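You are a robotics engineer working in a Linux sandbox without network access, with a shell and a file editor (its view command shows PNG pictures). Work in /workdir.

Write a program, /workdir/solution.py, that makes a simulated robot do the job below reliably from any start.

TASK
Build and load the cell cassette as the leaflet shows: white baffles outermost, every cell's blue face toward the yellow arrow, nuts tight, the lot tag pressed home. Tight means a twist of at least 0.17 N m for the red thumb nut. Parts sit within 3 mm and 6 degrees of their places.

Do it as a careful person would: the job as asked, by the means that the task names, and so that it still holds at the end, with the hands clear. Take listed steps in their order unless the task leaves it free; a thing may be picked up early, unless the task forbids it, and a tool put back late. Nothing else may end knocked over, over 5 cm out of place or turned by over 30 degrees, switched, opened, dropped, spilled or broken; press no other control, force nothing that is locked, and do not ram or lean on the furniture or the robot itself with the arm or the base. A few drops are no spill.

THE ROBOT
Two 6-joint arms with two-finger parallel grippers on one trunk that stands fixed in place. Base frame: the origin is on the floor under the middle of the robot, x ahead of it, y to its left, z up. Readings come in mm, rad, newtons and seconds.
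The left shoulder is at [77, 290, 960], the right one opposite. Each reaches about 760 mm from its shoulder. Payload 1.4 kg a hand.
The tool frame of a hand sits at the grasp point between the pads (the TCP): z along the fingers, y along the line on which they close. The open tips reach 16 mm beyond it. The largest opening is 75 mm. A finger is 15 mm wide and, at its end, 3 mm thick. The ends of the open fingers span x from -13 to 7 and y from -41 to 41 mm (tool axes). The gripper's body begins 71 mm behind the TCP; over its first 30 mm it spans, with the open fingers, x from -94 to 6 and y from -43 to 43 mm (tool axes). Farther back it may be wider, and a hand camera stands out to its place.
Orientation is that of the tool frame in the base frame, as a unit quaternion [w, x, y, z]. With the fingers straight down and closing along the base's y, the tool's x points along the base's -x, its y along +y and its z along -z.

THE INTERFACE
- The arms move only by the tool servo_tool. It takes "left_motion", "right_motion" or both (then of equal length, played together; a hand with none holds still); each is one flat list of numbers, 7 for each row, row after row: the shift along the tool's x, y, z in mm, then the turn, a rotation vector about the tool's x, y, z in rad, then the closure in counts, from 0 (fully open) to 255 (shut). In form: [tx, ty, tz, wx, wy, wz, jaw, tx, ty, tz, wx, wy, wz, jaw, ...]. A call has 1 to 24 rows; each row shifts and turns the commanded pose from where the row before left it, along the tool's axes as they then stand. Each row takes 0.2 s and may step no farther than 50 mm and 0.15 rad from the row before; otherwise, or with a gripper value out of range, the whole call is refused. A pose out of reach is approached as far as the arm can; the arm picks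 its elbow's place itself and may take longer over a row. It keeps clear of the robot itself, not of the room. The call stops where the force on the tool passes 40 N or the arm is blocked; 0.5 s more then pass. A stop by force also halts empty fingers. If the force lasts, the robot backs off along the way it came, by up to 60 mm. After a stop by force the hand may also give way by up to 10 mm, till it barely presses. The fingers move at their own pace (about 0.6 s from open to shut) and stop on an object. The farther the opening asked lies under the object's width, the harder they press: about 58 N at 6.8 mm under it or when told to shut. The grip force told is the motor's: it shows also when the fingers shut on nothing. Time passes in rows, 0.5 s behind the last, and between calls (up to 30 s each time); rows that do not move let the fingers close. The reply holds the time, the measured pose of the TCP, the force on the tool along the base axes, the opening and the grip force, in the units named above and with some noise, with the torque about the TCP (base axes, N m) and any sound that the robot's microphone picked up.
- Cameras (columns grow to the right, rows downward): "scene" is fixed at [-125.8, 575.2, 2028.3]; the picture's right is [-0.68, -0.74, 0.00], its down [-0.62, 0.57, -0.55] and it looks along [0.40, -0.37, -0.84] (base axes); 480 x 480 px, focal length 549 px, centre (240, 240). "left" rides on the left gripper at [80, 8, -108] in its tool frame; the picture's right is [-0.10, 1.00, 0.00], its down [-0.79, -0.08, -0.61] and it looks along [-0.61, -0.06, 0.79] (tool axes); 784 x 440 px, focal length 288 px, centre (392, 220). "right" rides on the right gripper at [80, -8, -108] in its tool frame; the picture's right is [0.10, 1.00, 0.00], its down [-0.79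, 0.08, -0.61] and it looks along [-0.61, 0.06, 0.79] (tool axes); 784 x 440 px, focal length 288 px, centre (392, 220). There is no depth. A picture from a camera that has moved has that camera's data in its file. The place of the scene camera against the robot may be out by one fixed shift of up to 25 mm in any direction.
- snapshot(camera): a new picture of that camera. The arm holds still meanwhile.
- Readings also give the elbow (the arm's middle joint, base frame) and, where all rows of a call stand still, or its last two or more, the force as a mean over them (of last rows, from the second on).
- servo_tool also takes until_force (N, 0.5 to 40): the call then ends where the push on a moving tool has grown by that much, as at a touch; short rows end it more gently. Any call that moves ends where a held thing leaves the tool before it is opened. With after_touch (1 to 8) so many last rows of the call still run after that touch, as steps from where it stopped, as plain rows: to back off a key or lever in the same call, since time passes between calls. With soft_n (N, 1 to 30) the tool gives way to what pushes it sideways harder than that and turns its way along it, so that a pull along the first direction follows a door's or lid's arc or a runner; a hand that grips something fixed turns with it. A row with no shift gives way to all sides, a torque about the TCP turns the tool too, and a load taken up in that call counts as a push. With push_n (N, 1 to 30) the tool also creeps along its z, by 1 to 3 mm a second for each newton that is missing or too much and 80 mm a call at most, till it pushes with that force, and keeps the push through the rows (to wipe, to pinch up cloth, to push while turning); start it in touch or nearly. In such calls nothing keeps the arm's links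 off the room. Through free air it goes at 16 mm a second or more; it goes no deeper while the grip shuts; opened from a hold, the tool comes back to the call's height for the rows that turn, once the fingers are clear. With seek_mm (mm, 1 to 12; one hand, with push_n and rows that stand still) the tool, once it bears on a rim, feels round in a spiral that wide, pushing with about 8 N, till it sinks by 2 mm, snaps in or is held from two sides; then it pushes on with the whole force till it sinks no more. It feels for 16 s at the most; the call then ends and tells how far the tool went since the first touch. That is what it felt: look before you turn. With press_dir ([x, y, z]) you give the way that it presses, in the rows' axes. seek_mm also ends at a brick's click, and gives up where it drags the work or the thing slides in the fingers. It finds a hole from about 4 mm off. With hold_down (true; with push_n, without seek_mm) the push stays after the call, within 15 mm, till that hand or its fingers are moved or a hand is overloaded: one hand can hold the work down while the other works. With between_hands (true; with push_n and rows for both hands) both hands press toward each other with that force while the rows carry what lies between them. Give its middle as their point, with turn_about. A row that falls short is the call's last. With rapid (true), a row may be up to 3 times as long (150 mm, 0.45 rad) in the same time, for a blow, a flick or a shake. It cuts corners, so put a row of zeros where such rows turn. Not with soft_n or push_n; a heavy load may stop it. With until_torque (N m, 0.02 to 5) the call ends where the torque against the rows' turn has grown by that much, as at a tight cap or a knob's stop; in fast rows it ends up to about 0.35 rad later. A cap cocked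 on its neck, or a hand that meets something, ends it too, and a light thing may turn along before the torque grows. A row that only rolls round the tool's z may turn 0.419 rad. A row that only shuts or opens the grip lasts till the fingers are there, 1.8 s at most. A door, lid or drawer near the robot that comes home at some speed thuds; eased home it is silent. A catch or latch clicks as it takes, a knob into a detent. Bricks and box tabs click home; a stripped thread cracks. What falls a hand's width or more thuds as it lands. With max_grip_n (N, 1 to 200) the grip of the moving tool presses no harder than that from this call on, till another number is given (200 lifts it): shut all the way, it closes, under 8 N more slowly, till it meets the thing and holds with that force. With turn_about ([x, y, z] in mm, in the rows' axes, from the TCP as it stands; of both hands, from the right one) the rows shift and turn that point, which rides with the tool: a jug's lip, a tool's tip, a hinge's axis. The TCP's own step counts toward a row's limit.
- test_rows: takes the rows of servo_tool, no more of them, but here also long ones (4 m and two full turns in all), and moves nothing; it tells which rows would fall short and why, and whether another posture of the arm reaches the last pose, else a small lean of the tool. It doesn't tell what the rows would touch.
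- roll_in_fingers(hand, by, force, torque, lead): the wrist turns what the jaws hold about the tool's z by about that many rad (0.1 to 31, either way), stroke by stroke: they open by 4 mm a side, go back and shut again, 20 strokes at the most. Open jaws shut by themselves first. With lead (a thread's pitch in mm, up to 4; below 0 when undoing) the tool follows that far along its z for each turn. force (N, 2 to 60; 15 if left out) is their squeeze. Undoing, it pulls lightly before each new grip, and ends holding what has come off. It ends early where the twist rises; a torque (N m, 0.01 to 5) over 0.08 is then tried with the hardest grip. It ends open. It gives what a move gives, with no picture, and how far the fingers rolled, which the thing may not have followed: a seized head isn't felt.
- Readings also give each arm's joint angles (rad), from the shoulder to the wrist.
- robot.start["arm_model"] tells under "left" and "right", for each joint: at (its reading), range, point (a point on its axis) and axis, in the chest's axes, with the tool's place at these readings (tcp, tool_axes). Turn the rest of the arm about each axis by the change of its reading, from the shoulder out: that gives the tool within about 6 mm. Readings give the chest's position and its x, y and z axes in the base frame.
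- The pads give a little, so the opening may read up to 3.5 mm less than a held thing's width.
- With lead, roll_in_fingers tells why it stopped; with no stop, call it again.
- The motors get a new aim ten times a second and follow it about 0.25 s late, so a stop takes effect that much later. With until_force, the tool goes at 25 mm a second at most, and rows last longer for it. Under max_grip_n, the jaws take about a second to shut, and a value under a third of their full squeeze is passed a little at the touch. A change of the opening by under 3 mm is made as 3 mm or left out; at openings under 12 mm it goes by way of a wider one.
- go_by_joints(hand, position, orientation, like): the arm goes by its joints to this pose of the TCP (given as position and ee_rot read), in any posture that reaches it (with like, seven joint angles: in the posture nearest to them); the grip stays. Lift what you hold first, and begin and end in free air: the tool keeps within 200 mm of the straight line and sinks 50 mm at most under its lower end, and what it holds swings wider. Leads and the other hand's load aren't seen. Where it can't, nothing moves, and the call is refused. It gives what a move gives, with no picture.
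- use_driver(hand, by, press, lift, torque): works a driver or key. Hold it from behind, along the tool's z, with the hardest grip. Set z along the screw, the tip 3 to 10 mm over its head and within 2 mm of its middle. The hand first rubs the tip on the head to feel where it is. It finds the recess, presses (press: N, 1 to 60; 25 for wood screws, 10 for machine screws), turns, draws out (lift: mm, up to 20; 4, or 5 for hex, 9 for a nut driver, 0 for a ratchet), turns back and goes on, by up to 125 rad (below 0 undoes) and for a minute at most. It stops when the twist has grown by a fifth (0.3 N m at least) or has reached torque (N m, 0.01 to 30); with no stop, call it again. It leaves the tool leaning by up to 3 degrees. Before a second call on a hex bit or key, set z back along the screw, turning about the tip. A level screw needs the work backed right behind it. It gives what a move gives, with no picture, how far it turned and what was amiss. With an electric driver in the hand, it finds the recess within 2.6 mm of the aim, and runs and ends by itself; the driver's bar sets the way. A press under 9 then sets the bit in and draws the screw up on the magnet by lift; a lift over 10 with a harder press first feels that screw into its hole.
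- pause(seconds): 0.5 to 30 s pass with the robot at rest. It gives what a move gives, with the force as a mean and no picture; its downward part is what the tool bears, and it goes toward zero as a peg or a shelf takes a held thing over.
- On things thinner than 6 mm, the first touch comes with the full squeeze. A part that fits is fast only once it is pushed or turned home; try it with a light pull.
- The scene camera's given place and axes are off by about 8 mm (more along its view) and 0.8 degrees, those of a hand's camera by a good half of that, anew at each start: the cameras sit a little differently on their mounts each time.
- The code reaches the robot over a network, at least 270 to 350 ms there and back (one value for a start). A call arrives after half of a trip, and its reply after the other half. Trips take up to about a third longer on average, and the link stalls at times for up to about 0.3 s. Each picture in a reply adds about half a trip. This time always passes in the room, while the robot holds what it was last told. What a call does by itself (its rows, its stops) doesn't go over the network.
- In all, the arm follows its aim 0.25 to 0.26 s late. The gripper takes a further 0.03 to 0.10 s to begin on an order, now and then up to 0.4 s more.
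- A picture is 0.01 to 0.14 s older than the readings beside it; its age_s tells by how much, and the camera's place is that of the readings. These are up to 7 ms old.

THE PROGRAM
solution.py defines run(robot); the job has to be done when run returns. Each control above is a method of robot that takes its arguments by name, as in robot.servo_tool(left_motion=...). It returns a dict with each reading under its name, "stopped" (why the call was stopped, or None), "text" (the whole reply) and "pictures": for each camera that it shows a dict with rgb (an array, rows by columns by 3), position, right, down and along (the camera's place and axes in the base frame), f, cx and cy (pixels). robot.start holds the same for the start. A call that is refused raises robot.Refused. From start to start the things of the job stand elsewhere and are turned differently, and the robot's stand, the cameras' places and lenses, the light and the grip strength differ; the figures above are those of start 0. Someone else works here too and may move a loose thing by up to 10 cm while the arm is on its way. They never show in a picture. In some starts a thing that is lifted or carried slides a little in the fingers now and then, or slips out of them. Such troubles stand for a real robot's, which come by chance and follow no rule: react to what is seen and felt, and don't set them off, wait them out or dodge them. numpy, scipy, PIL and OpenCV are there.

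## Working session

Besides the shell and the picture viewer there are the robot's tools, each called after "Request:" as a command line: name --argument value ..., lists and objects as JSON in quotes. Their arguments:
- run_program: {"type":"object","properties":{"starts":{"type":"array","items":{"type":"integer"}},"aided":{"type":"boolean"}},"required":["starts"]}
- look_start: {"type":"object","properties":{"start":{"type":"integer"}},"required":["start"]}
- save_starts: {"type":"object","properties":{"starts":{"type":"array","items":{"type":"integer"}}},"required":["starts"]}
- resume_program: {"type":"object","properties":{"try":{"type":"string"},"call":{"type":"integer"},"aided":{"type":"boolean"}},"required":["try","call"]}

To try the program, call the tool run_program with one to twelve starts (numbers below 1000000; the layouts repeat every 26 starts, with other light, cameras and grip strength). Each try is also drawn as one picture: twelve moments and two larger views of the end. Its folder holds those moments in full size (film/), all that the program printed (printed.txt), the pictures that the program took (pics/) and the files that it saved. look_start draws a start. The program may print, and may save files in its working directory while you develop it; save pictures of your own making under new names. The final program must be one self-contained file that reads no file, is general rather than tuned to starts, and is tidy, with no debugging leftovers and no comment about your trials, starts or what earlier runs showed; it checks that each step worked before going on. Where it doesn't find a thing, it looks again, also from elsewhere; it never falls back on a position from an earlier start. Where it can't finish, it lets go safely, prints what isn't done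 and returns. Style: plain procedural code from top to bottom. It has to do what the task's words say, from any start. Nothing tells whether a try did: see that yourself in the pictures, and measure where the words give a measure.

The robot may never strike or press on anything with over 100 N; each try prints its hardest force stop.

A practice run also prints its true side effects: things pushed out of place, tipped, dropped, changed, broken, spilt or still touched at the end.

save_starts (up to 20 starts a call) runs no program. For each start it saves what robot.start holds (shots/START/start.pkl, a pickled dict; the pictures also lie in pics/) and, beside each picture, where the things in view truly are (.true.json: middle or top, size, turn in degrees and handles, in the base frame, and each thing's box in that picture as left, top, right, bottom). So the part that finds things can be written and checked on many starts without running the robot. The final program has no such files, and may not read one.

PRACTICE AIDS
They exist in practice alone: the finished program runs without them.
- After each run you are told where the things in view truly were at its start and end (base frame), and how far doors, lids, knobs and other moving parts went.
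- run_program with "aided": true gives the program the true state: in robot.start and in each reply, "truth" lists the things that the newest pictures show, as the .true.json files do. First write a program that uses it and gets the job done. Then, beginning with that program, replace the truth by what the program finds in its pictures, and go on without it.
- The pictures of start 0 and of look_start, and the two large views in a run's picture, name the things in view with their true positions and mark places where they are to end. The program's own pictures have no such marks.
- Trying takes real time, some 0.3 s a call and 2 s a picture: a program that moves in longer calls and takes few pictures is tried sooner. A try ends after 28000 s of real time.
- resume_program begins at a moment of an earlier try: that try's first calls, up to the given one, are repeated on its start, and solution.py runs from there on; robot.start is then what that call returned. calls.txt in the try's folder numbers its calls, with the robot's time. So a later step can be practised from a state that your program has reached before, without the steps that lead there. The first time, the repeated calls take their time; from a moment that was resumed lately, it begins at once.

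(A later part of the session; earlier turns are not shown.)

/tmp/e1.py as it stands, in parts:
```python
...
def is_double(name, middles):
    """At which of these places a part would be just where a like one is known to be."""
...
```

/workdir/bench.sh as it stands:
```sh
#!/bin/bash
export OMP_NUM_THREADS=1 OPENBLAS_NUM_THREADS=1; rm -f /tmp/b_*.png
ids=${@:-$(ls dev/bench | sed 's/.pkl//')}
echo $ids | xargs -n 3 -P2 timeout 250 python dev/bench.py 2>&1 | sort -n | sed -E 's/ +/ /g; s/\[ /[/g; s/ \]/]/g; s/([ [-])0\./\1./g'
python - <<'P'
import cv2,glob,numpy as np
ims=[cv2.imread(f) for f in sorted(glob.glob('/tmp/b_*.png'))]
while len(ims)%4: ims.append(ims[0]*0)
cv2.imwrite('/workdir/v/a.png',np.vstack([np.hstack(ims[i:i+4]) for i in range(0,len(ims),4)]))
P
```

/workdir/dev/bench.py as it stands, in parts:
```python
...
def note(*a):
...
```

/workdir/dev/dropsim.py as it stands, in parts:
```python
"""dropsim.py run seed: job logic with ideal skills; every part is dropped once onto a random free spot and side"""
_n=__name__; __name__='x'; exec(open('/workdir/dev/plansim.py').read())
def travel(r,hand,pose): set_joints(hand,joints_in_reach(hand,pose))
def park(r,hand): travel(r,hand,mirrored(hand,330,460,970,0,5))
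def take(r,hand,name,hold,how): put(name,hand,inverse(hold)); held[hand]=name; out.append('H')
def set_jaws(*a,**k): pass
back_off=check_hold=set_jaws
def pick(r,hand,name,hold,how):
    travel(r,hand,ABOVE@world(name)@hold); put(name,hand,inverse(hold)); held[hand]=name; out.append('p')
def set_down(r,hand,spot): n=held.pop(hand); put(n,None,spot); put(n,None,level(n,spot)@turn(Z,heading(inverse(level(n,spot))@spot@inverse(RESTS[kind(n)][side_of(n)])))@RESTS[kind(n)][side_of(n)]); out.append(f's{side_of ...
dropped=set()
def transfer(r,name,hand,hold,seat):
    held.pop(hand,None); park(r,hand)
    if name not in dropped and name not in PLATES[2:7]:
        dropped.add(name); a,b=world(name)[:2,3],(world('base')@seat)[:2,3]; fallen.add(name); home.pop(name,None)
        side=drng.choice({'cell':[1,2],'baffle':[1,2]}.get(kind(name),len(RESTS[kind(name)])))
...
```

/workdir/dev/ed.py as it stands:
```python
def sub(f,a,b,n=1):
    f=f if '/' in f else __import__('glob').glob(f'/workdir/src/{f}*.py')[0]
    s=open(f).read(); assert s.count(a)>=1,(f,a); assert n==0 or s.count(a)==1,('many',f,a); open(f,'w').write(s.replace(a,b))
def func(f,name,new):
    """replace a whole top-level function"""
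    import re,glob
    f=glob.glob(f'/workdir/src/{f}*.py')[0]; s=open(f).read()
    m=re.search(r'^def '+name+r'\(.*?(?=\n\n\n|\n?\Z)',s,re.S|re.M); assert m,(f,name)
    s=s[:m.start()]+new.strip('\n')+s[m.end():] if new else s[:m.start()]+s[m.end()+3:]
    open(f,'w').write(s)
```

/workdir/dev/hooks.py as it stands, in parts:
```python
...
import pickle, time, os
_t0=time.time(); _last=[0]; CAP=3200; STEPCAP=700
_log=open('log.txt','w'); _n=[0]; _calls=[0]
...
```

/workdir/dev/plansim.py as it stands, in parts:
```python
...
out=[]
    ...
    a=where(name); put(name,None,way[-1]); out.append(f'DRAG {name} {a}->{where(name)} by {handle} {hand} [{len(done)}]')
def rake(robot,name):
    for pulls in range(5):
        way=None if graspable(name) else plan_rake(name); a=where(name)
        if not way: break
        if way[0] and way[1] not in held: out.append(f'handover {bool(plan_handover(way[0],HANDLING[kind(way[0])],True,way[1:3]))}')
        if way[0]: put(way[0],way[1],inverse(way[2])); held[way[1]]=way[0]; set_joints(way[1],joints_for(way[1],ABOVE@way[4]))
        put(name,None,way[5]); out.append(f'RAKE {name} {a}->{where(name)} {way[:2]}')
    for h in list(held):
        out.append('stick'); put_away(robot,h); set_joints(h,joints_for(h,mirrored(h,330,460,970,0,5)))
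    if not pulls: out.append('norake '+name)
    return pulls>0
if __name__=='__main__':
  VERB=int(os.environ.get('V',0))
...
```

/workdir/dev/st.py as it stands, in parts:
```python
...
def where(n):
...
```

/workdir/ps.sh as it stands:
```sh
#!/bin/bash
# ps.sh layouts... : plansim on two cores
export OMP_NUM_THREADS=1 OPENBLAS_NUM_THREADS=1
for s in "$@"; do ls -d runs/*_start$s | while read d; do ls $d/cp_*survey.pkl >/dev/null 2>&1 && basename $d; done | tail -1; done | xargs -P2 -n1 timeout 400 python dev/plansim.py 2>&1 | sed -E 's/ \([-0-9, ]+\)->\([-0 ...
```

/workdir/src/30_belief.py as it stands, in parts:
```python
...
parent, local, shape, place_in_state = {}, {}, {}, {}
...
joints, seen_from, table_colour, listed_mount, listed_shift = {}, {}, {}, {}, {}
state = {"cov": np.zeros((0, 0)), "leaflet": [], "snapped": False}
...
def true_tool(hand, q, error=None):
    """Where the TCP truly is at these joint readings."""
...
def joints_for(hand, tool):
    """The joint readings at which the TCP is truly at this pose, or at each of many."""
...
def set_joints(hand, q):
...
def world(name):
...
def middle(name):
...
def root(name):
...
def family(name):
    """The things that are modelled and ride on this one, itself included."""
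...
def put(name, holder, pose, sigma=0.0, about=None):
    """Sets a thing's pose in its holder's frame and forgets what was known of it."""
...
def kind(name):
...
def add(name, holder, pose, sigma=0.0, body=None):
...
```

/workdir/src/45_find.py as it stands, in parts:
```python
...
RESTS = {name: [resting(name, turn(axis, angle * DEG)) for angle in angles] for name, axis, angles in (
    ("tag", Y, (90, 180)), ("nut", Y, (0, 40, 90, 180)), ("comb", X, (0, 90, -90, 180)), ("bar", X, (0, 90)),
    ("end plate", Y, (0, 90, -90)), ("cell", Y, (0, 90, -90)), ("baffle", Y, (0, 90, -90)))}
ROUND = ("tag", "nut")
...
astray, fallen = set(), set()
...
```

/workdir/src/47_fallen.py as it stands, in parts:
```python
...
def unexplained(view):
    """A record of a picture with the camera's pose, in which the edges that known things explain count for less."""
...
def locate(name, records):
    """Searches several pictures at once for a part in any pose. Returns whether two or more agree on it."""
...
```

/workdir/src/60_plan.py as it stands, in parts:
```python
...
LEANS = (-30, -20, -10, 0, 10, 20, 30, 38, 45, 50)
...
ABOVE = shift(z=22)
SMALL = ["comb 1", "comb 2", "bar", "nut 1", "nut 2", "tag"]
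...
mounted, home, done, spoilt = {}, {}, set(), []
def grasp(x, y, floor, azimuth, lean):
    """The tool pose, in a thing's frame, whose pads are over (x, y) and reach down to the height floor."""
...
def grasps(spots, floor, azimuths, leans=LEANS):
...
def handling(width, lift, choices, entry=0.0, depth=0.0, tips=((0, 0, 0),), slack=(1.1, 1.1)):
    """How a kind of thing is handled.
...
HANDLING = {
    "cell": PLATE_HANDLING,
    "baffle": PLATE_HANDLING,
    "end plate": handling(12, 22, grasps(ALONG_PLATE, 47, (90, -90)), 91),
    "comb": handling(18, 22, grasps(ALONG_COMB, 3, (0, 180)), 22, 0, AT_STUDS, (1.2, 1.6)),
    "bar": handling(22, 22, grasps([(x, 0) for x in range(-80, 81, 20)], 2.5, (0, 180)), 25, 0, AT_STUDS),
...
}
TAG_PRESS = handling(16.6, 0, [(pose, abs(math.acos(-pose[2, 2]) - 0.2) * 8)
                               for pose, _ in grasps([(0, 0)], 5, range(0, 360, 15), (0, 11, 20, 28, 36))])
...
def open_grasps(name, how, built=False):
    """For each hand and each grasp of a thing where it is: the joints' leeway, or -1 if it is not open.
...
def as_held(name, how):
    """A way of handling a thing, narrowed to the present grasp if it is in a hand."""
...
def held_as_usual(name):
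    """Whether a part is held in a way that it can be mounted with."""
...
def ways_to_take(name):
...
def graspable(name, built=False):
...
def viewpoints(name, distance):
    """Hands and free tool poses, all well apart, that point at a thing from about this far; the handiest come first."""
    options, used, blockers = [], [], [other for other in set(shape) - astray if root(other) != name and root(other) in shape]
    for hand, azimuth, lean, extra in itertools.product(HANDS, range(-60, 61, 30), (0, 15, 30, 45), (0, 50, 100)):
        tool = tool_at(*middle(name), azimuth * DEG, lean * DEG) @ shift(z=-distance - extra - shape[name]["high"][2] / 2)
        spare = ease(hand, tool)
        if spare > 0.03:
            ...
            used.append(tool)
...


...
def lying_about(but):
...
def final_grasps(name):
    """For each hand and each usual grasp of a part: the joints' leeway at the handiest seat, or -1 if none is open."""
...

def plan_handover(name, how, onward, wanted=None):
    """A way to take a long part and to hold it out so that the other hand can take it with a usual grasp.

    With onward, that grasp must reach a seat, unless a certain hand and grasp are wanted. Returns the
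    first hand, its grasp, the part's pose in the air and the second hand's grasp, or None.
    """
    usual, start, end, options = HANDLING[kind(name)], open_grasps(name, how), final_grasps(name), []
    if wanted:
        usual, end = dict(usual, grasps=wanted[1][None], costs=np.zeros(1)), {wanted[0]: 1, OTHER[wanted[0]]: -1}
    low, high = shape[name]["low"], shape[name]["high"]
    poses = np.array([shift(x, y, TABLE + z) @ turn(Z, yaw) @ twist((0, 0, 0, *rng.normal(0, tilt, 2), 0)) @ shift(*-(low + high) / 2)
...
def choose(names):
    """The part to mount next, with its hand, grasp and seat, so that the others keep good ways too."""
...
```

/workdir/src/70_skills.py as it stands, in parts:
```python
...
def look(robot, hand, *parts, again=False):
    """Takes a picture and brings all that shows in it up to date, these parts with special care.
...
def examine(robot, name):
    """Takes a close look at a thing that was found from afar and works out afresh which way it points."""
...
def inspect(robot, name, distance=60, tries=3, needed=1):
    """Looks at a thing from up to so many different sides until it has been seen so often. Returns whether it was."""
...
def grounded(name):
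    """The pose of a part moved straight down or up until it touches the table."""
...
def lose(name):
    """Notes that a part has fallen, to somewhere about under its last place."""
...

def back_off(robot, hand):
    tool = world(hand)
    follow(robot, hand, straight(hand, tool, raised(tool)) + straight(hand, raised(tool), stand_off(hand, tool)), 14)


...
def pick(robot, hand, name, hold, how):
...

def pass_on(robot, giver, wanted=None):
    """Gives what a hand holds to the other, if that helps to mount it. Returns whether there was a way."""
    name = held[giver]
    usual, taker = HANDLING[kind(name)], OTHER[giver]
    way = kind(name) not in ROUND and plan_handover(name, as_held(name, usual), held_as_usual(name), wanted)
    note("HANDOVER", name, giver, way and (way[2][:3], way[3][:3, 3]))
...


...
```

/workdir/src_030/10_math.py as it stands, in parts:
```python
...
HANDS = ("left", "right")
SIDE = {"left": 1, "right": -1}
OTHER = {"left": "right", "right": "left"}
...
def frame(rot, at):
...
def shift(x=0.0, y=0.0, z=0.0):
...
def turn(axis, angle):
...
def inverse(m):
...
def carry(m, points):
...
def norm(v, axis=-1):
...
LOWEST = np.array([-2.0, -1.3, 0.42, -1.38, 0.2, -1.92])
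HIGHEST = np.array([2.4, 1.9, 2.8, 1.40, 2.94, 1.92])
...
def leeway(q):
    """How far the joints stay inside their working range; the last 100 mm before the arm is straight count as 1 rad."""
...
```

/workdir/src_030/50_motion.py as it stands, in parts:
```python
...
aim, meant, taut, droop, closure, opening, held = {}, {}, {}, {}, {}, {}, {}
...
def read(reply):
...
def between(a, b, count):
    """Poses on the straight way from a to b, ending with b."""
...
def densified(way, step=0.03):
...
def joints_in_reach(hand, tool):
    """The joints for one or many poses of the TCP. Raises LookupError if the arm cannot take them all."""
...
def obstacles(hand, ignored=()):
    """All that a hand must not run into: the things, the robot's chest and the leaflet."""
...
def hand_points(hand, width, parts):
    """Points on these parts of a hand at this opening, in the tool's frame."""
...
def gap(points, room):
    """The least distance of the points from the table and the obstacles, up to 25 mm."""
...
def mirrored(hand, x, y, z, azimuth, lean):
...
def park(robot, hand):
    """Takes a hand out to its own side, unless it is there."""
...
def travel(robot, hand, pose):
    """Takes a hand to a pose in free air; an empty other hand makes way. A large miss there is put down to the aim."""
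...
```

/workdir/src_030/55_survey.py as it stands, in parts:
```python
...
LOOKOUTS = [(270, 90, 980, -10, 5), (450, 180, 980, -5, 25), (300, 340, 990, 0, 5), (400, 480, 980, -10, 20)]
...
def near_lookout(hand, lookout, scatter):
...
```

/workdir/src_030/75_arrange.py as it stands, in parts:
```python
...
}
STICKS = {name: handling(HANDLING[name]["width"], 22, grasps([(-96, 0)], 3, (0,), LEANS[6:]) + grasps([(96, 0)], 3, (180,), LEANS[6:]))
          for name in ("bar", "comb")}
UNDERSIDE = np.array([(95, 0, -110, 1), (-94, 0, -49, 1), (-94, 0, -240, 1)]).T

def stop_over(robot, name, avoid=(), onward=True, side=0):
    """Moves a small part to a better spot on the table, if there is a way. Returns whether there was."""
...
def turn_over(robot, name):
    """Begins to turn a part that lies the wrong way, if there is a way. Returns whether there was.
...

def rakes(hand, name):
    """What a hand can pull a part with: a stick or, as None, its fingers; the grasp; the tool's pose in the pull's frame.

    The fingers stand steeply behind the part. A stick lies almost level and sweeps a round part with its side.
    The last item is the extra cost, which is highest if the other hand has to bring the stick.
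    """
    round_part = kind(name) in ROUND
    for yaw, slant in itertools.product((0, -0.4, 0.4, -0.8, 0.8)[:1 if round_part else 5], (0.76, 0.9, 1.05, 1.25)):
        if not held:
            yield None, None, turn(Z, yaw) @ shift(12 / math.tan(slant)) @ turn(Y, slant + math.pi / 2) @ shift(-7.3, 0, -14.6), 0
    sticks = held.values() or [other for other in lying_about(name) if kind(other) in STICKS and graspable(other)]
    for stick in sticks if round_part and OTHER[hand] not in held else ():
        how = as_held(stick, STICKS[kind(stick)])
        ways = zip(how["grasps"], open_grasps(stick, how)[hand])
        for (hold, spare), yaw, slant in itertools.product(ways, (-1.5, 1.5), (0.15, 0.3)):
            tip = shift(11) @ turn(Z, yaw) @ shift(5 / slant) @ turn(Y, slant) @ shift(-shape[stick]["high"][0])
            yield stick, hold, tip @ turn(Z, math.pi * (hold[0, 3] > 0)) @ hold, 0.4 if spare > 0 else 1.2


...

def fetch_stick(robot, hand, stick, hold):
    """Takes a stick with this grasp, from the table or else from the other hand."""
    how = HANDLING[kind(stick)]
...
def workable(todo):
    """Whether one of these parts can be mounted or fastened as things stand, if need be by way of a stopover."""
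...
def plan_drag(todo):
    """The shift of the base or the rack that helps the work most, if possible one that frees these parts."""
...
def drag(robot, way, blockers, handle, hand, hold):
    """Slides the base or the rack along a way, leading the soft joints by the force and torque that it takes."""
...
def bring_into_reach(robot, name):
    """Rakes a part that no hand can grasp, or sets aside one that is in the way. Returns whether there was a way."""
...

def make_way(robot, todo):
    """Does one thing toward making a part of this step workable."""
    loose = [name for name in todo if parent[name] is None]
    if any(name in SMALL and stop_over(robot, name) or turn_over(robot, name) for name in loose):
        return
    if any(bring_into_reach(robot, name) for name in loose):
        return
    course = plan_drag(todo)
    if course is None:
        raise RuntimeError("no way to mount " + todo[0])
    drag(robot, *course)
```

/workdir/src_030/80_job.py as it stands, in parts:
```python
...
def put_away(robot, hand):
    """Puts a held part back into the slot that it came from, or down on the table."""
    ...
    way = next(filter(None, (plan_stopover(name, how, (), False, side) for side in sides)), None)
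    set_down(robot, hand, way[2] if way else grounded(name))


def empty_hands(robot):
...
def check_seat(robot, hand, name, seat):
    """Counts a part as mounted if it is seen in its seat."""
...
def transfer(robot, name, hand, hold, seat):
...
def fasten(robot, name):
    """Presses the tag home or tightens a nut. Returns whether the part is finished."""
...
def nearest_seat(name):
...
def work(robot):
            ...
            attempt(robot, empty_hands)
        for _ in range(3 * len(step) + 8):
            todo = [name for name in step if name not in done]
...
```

```bash
cd /workdir && cat > /tmp/e2.py <<'EOF'
exec(open('/workdir/dev/ed.py').read())
sub('60','''    options, used, blockers = [], [], [other for other in set(shape) - astray if root(other) != name and root(other) in shape]
''','''    options, used = [], []
    blockers = [other for other in set(shape) - astray - set(family(name)) if root(other) in shape]
''')
func('50','route','''
def level_ways(hand, start, end):
    """Joint paths that go straight up, level across and straight down, the lowest first."""
    first, last = (true_tool(hand, q) @ local[hand] for q in (start, end))
    for z in max(first[2, 3], last[2, 3]) + np.arange(0, 91, 15):
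        a, b = (shift(z=z - pose[2, 3]) @ pose for pose in (first, last))
        turning = np.linspace(*joints_for(hand, np.array([a, b])), 12)
        over_things = [frame((true_tool(hand, q) @ local[hand])[:3, :3], at)
                       for q, at in zip(turning, np.linspace(a[:3, 3], b[:3, 3], 12))]
        way = joints_for(hand, np.array(between(first, a, 4) + over_things + between(b, last, 4)))
        if leeway(way).min() > min(0.02, leeway(start), leeway(end)) - 0.02:
            yield list(way)


def arched_ways(start, end):
    for rise, fold in ((0.08, 0), (0.16, 0), (0.1, 0.4), (0.27, 0), (0.22, 0.4), (0.4, 0.2), (0.3, 0.8)):
        arch = np.array([0, -rise - fold * 0.55, fold, rise - fold * 0.45, 0, 0])
        yield [(q + arch).clip(np.minimum(LOWEST, q), np.maximum(HIGHEST, q)) for q in (start, end)] + [end]


def route(hand, end):
    """The first of some joint paths that keeps clear of the room, else the clearest. A part is carried low."""
    start, room = joints[hand], obstacles(hand)
    points = hand_points(hand, opening[hand], family(hand))
    ends = [true_tool(hand, q) for q in (start, end)]
    gaps = [gap(carry(pose, points), room) for pose in ends]
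    best = -np.inf, None
    for way in itertools.chain([[end]], level_ways(hand, start, end) if hand in held else (), arched_ways(start, end)):
        spare = 0.0
        for q in densified(np.array([start] + way), 0.05):
            pose = true_tool(hand, q)
            needed = min([18.0] + [g - 2 + 0.2 * norm(pose[:3, 3] - e[:3, 3]) for g, e in zip(gaps, ends)])
            spare = min(spare, gap(carry(pose, points), room) - needed)
            if spare <= best[0]:
                break
        if spare > best[0]:
            best = spare, way
        if spare == 0:
            break
    note("route", hand, len(best[1]), best[0], max(true_tool(hand, q)[2, 3] for q in densified(np.array([start] + best[1])))) if best[0] < 0 or hand in held else 0
    return best[1]
''')
sub('70','''        back_off(robot, hand)
        raise LookupError("no grip on " + name)
''','''        back_off(robot, hand)
        astray.update(fallen & {name} - set(held.values()))
        raise LookupError("no grip on " + name)
''')
func('80','seek','''
def search_poses(name):
    """Hands and tool poses from which to look for a thing: first round its last place, then all over the table."""
    yield from itertools.islice(viewpoints(name, 130), 4 if name in fallen else 2)
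    for hand, lookout in itertools.product(sorted(HANDS, key=lambda h: -SIDE[h] * world(name)[1, 3]), LOOKOUTS):
        yield hand, near_lookout(hand, lookout, 1)


def seek(robot, name):
    """Looks for a thing that has gone. A part that stands nowhere is taken to have fallen."""
    if parent[name] is not None:
        if inspect(robot, name):
            astray.discard(name)
            if parent[name] == "base":
                check_seat(robot, state["view"]["hand"], name, nearest_seat(name))
            return
        lose(name)
    records, last = [], world(name)
    for hand, tool in search_poses(name):
        park(robot, OTHER[hand])
        travel(robot, hand, tool)
        if look(robot, hand)[name]:
            return
        if name in fallen:
            records.append(unexplained(state["view"]))
            if len(records) > 1 and locate(name, records[-6:]):
                astray.discard(name)
                if inspect(robot, name, needed=2 if len(records) < 5 else 1) and not is_double(name, middle(name)):
                    note("FOUND", name, middle(name), world(name)[2, :3])
                    return
                put(name, None, last)
                astray.add(name)
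                records.append(unexplained(state["view"]))
    if kind(name) in RESTS:
        fallen.add(name)
''')
func('80','advance','''
def mount_next(robot, todo):
    """Mounts one of these parts, or does one thing toward that. Returns whether there was a way."""
    if todo == ["tag"]:
        examine(robot, "tag")
    way = choose(todo)
    if way:
        transfer(robot, *way)
    return bool(way) or make_way(robot, todo)


def advance(robot, todo):
    """Does the next piece of work on the parts that a step of the leaflet still needs, a fallen one first."""
    lost = astray & {"base", *todo, *map(root, todo), *fallen}
    seated = [name for name in todo if name in mounted]
    lying = [name for name in todo if name in fallen and parent[name] is None]
    if set(held.values()) - set(todo):
        empty_hands(robot)
    elif lost:
        seek(robot, lost.pop())
    elif held:
        (hand, name), = held.items()
        way = held_as_usual(name) and choose([name])
        if way:
            transfer(robot, *way)
        elif not pass_on(robot, hand):
            put_away(robot, hand)
    elif seated:
        if (kind(seated[0]) == "nut" or seated == ["tag"] and not state["snapped"]) and not workable(seated):
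            if not make_way(robot, seated):
                raise RuntimeError("no way to fasten " + seated[0])
        elif fasten(robot, seated[0]):
            done.add(seated[0])
    elif not any(mount_next(robot, names) for names in (lying, [name for name in todo if name not in lying]) if names):
        raise RuntimeError("no way to mount " + todo[0])
''')
sub('80','range(3 * len(step) + 8)','range(5 * len(step) + 12)')
func('75','make_way','''
def make_way(robot, todo):
    """Does one thing toward making one of these parts workable. Returns whether there was a way."""
    loose = [name for name in todo if parent[name] is None]
    if any(name in SMALL and stop_over(robot, name) or turn_over(robot, name) for name in loose):
        return True
    if any(bring_into_reach(robot, name) for name in loose):
        return True
    course = plan_drag(todo)
    if course:
        drag(robot, *course)
    return bool(course)
''')
# ---- sticks
sub('75','''STICKS = {name: handling(HANDLING[name]["width"], 22, grasps([(-96, 0)], 3, (0,), LEANS[6:]) + grasps([(96, 0)], 3, (180,), LEANS[6:]))
          for name in ("bar", "comb")}
''','''LIKE_A_PEN = [grasp(-92, 0, -2, 0, 90), grasp(92, 0, -2, 180, 90)]
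''')
func('75','rakes','''
def rakes(hand, name):
    """What a hand can pull a part with: a stick or, as None, its fingers; the grasp; the tool's pose in the pull's frame.

    Both stand steeply behind the part. The last item is the extra cost.
    """
    sticks = list(held.values()) or [other for other in ("bar", "comb 1", "comb 2")
                                     if other in lying_about(name) and graspable(other)][:1]
    for yaw, slant in itertools.product((0, -0.4, 0.4, -0.8, 0.8)[:1 if kind(name) in ROUND else 5], (0.76, 0.9, 1.05, 1.25)):
        tip = turn(Z, yaw) @ shift(12 / math.tan(slant)) @ turn(Y, slant)
        if not held:
            yield None, None, tip @ turn(Y, math.pi / 2) @ shift(-7.3, 0, -14.6), 0
        for stick in sticks * (OTHER[hand] not in held):
            hold = inverse(local[stick]) if held else LIKE_A_PEN[0]
            yield stick, hold, tip @ shift(-shape[stick]["high"][0]) @ turn(Z, math.pi * (hold[0, 3] > 0)) @ hold, 1
''')
func('75','fetch_stick','''
def fetch_stick(robot, hand, stick):
    """Has the other hand put a stick into this one like a pen. If need be, this one picks it up first."""
    ways = (plan_handover(stick, how, False, wanted) for wanted in ((hand, LIKE_A_PEN), None) for how in ways_to_take(stick))
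    way = next(filter(None, ways), None)
    if way:
        pick(robot, way[0], stick, way[1], way[4])
    if hand in held:
        pass_on(robot, hand)
    if not (OTHER[hand] in held and pass_on(robot, OTHER[hand], (hand, LIKE_A_PEN))):
        raise LookupError("no way to fetch " + stick)
''')
EOF
python /tmp/e2.py
```

```text
(no output)
```

```bash
cd /workdir && cat > /tmp/e3.py <<'EOF'
exec(open('/workdir/dev/ed.py').read())
sub('75','''LIKE_A_PEN = [grasp(-92, 0, -2, 0, 90), grasp(92, 0, -2, 180, 90)]
''','')
sub('60','''TAG_PRESS = handling(''','''LIKE_A_PEN = np.array([grasp(-92, 0, -2, 0, 90), grasp(92, 0, -2, 180, 90)])
TAG_PRESS = handling(''')
sub('60','''def plan_handover(name, how, onward, wanted=None):
    """A way to take a long part and to hold it out so that the other hand can take it with a usual grasp.

    With onward, that grasp must reach a seat, unless a certain hand and grasp are wanted. Returns the
    first hand, its grasp, the part's pose in the air and the second hand's grasp, or None.
    """
    usual, start, end, options = HANDLING[kind(name)], open_grasps(name, how), final_grasps(name), []
    if wanted:
        usual, end = dict(usual, grasps=wanted[1][None], costs=np.zeros(1)), {wanted[0]: 1, OTHER[wanted[0]]: -1}
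''','''def plan_handover(name, how, onward, writer=None):
    """A way to take a long part and to hold it out so that the other hand can take it with a usual grasp.

    With onward, that grasp must reach a seat; but a hand given as the writer takes it like a pen.
    Returns the first hand, its grasp, the part's pose in the air and the second hand's grasp, or None.
    """
    usual, start, end, options = HANDLING[kind(name)], open_grasps(name, how), final_grasps(name), []
    if writer:
        usual, end = dict(usual, grasps=LIKE_A_PEN, costs=np.zeros(2)), {writer: 1, OTHER[writer]: -1}
''')
sub('70','def pass_on(robot, giver, wanted=None):\n    """Gives what a hand holds to the other, if that helps to mount it. Returns whether there was a way."""',
 'def pass_on(robot, giver, onward=False, writer=None):\n    """Gives what a hand holds to the other. Returns whether there was a way."""')
sub('70','as_held(name, usual), held_as_usual(name), wanted)','as_held(name, usual), onward, writer)')
sub('80','elif not pass_on(robot, hand):','elif not pass_on(robot, hand, held_as_usual(name)):')
func('75','fetch_stick','''
def fetch_stick(robot, hand, stick):
    """Has the other hand put a stick into this one like a pen. If need be, this one picks it up first."""
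    how = HANDLING[kind(stick)]
    way = plan_handover(stick, how, True, hand) or plan_handover(stick, how, False)
    if way:
        pick(robot, way[0], stick, way[1], how)
    if hand in held:
        pass_on(robot, hand)
    if not (OTHER[hand] in held and pass_on(robot, OTHER[hand], True, hand)):
        raise LookupError("no way to fetch " + stick)
''')
sub('75','''    for pulls in range(5):
        way = None if name in astray''','''    for pulls in range(7):
        way = None if name in astray''')
sub('75','''            fetch_stick(robot, hand, stick, hold)
''','''            fetch_stick(robot, hand, stick)
            continue
''')
sub('80','''    set_down(robot, hand, way[2] if way else grounded(name))
''','''    if way or held_as_usual(name) or not pass_on(robot, hand):
        set_down(robot, hand, way[2] if way else grounded(name))
    else:
        put_away(robot, OTHER[hand])
''')
s=open('/workdir/dev/plansim.py').read()
a=s.index('def rake('); b=s.index("if __name__")
s=s[:a]+'''def travel(r,hand,pose): set_joints(hand,joints_in_reach(hand,pose))
def park(r,hand): travel(r,hand,mirrored(hand,330,460,970,0,5))
def take(r,hand,name,hold,how): put(name,hand,inverse(hold)); held[hand]=name; out.append('H'+hand[0])
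def set_jaws(*a,**k): pass
back_off=check_hold=slide=arrive=expect=set_jaws
def look(*a,**k): return {}
def inspect(r,n,*a,**k):
    if n in astray: astray.discard(n); out.append(f'RAKED {n} {where(n)} {dict(held)}')
def pick(r,hand,name,hold,how):
    travel(r,hand,ABOVE@world(name)@hold); put(name,hand,inverse(hold)); held[hand]=name; out.append(f'aside {name} {where0.get(name)}')
def set_down(r,hand,spot): n=held.pop(hand); put(n,None,spot); out[-1]+=f'->{where(n)}'; park(r,hand)
def transfer(r,name,hand,hold,seat): put(name,'base',seat); mounted[name]=seat; held.pop(hand,None); park(r,hand)
'''+s[b:]
open('/workdir/dev/plansim.py','w').write(s)
EOF
python /tmp/e3.py && python dev/lint.py | grep -v "unused local"; time W=700 ./ps.sh 11 14
```

```text
unused top: ['_', '_load', 'axis', 'os']
030_start14 OK 67 s: bar (409, -70, -92) | Hl | RAKED tag (644, 148, -17) {'left': 'bar'} | Hr->(495, -524, 1) | bar (409, -70, -92) | Hl | Hr | RAKED tag (583, 92, -17) {'right': 'bar'} | Hl->(384, -95, 92) | tag, comb 2, nut 1, bar, base >(514, -4, 104) [2] | comb 2, rack >(525, -371, 23) [6]
030_start11 OK 69 s: tag, bar (339, -45, 83) | Hr | RAKED nut 1 (659, -275, -160) {'right': 'bar'} | Hl->(486, 432, -12) | comb 1, comb 2, base >(469, 12, -133) [2] | comb 1, nut 2, rack >(447, -350, -15) [5] | base >(430, -47, -79) [6] | rack >(506, -362, -11) [14]
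real	1m10.762s
user	2m13.062s
sys	0m3.419s
```

```bash
cd /workdir && cat dev/bench.py | head -40; time ./bench.sh 1 8 0 2 5 12
```

```text
"""bench.py parity|list : runs locate on cached records, overlays -> /tmp/b_NN.png"""
exec(open('/workdir/dev/st.py').read())
cp('030_start1','survey'); VERB=0; last=[]
def note(*a):
    if a[0]=='LOCATE': last[:]=a[2:]
ids=[int(a) for a in sys.argv[1:]]
for i in ids:
    run,name,start,leaf,recs=pickle.load(open(f'/workdir/dev/bench/{i:02d}.pkl','rb'))
    recs=recs[:int(os.environ.get('N',4))]
    cp(run,'survey'); state['leaflet']=leaf; put(name,None,start); t=time.time(); ok=locate(name,recs)
    print(i,run[2:],name,ok,*[np.round(x,2 if k else 0) for k,x in enumerate(last)],round(time.time()-t,1),flush=True)
    ims=[]
    if not ok and last: print('  miss')
    for r in (recs*2)[:2]:
        im=cv2.resize(r['rgb'],None,fx=2,fy=2); im=(255*(im/np.percentile(im,99.5)).clip(0,1)**.7).astype(np.uint8)
        uv=project(r,carry(r['back']@world(name),shape[name]['at']))
        for u,v in uv: cv2.circle(im,(int(2*u),int(2*v)),1,(255,0,255) if ok else (255,128,0),-1)
        c=(2*uv.mean(0)).astype(int); h=int(max(60,1.3*np.ptp(uv,axis=0).max()))
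        im=cv2.getRectSubPix(im,(2*h,2*h),(float(c[0]),float(c[1]))); im=cv2.resize(im,(196,196),interpolation=cv2.INTER_AREA)[::-1,::-1].copy()
        cv2.putText(im,str(i),(3,16),0,.6,(255,255,0),2); ims.append(im)
    cv2.imwrite(f'/tmp/b_{i:02d}.png',np.hstack(ims)[...,::-1])
0 0_start1 tag True [329. 466. 749.] [1. -.03 .05] [.09 .12 .16] [.55 .6 .57] 5.5
1 0_start1 end plate 1 True [445. 310. 770.] [1. . .03] [.26 .25 .26 .25] [.75 .89 .78 .75] 6.6
2 0_start1 comb 2 True [348. -29. 747.] [-. -1. -.01] [.39 .36 .35] [.45 .58 .45] 4.7
5 0_start3 tag True [432. 312. 752.] [-.03 .06 -1.] [.12 .13 .13] [.68 .6 .61] 5.7
8 0_start3 baffle 1 True [409. -171. 781.] [.12 . .99] [.27 .27 .27 .24] [.6 .55 .59 .49] 6.6
12 0_start23 end plate 2 True [519. 338. 761.] [.97 .1 .24] [.38 .38 .61 .64] [.7 .69 .76 .65] 7.3
real	0m20.262s
user	0m31.834s
sys	0m6.143s
```

View /workdir/v/a.png

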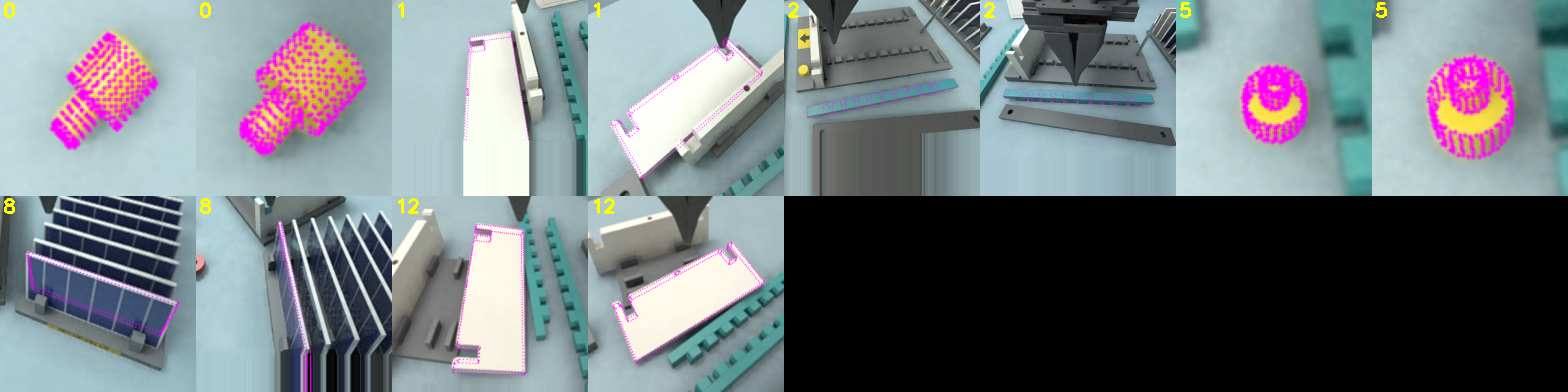

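```bash
cd /workdir && sed -i 's/CAP=3200/CAP=3500/' dev/hooks.py && python build.py && cp -r src src_031
```

```text
(no output)
```

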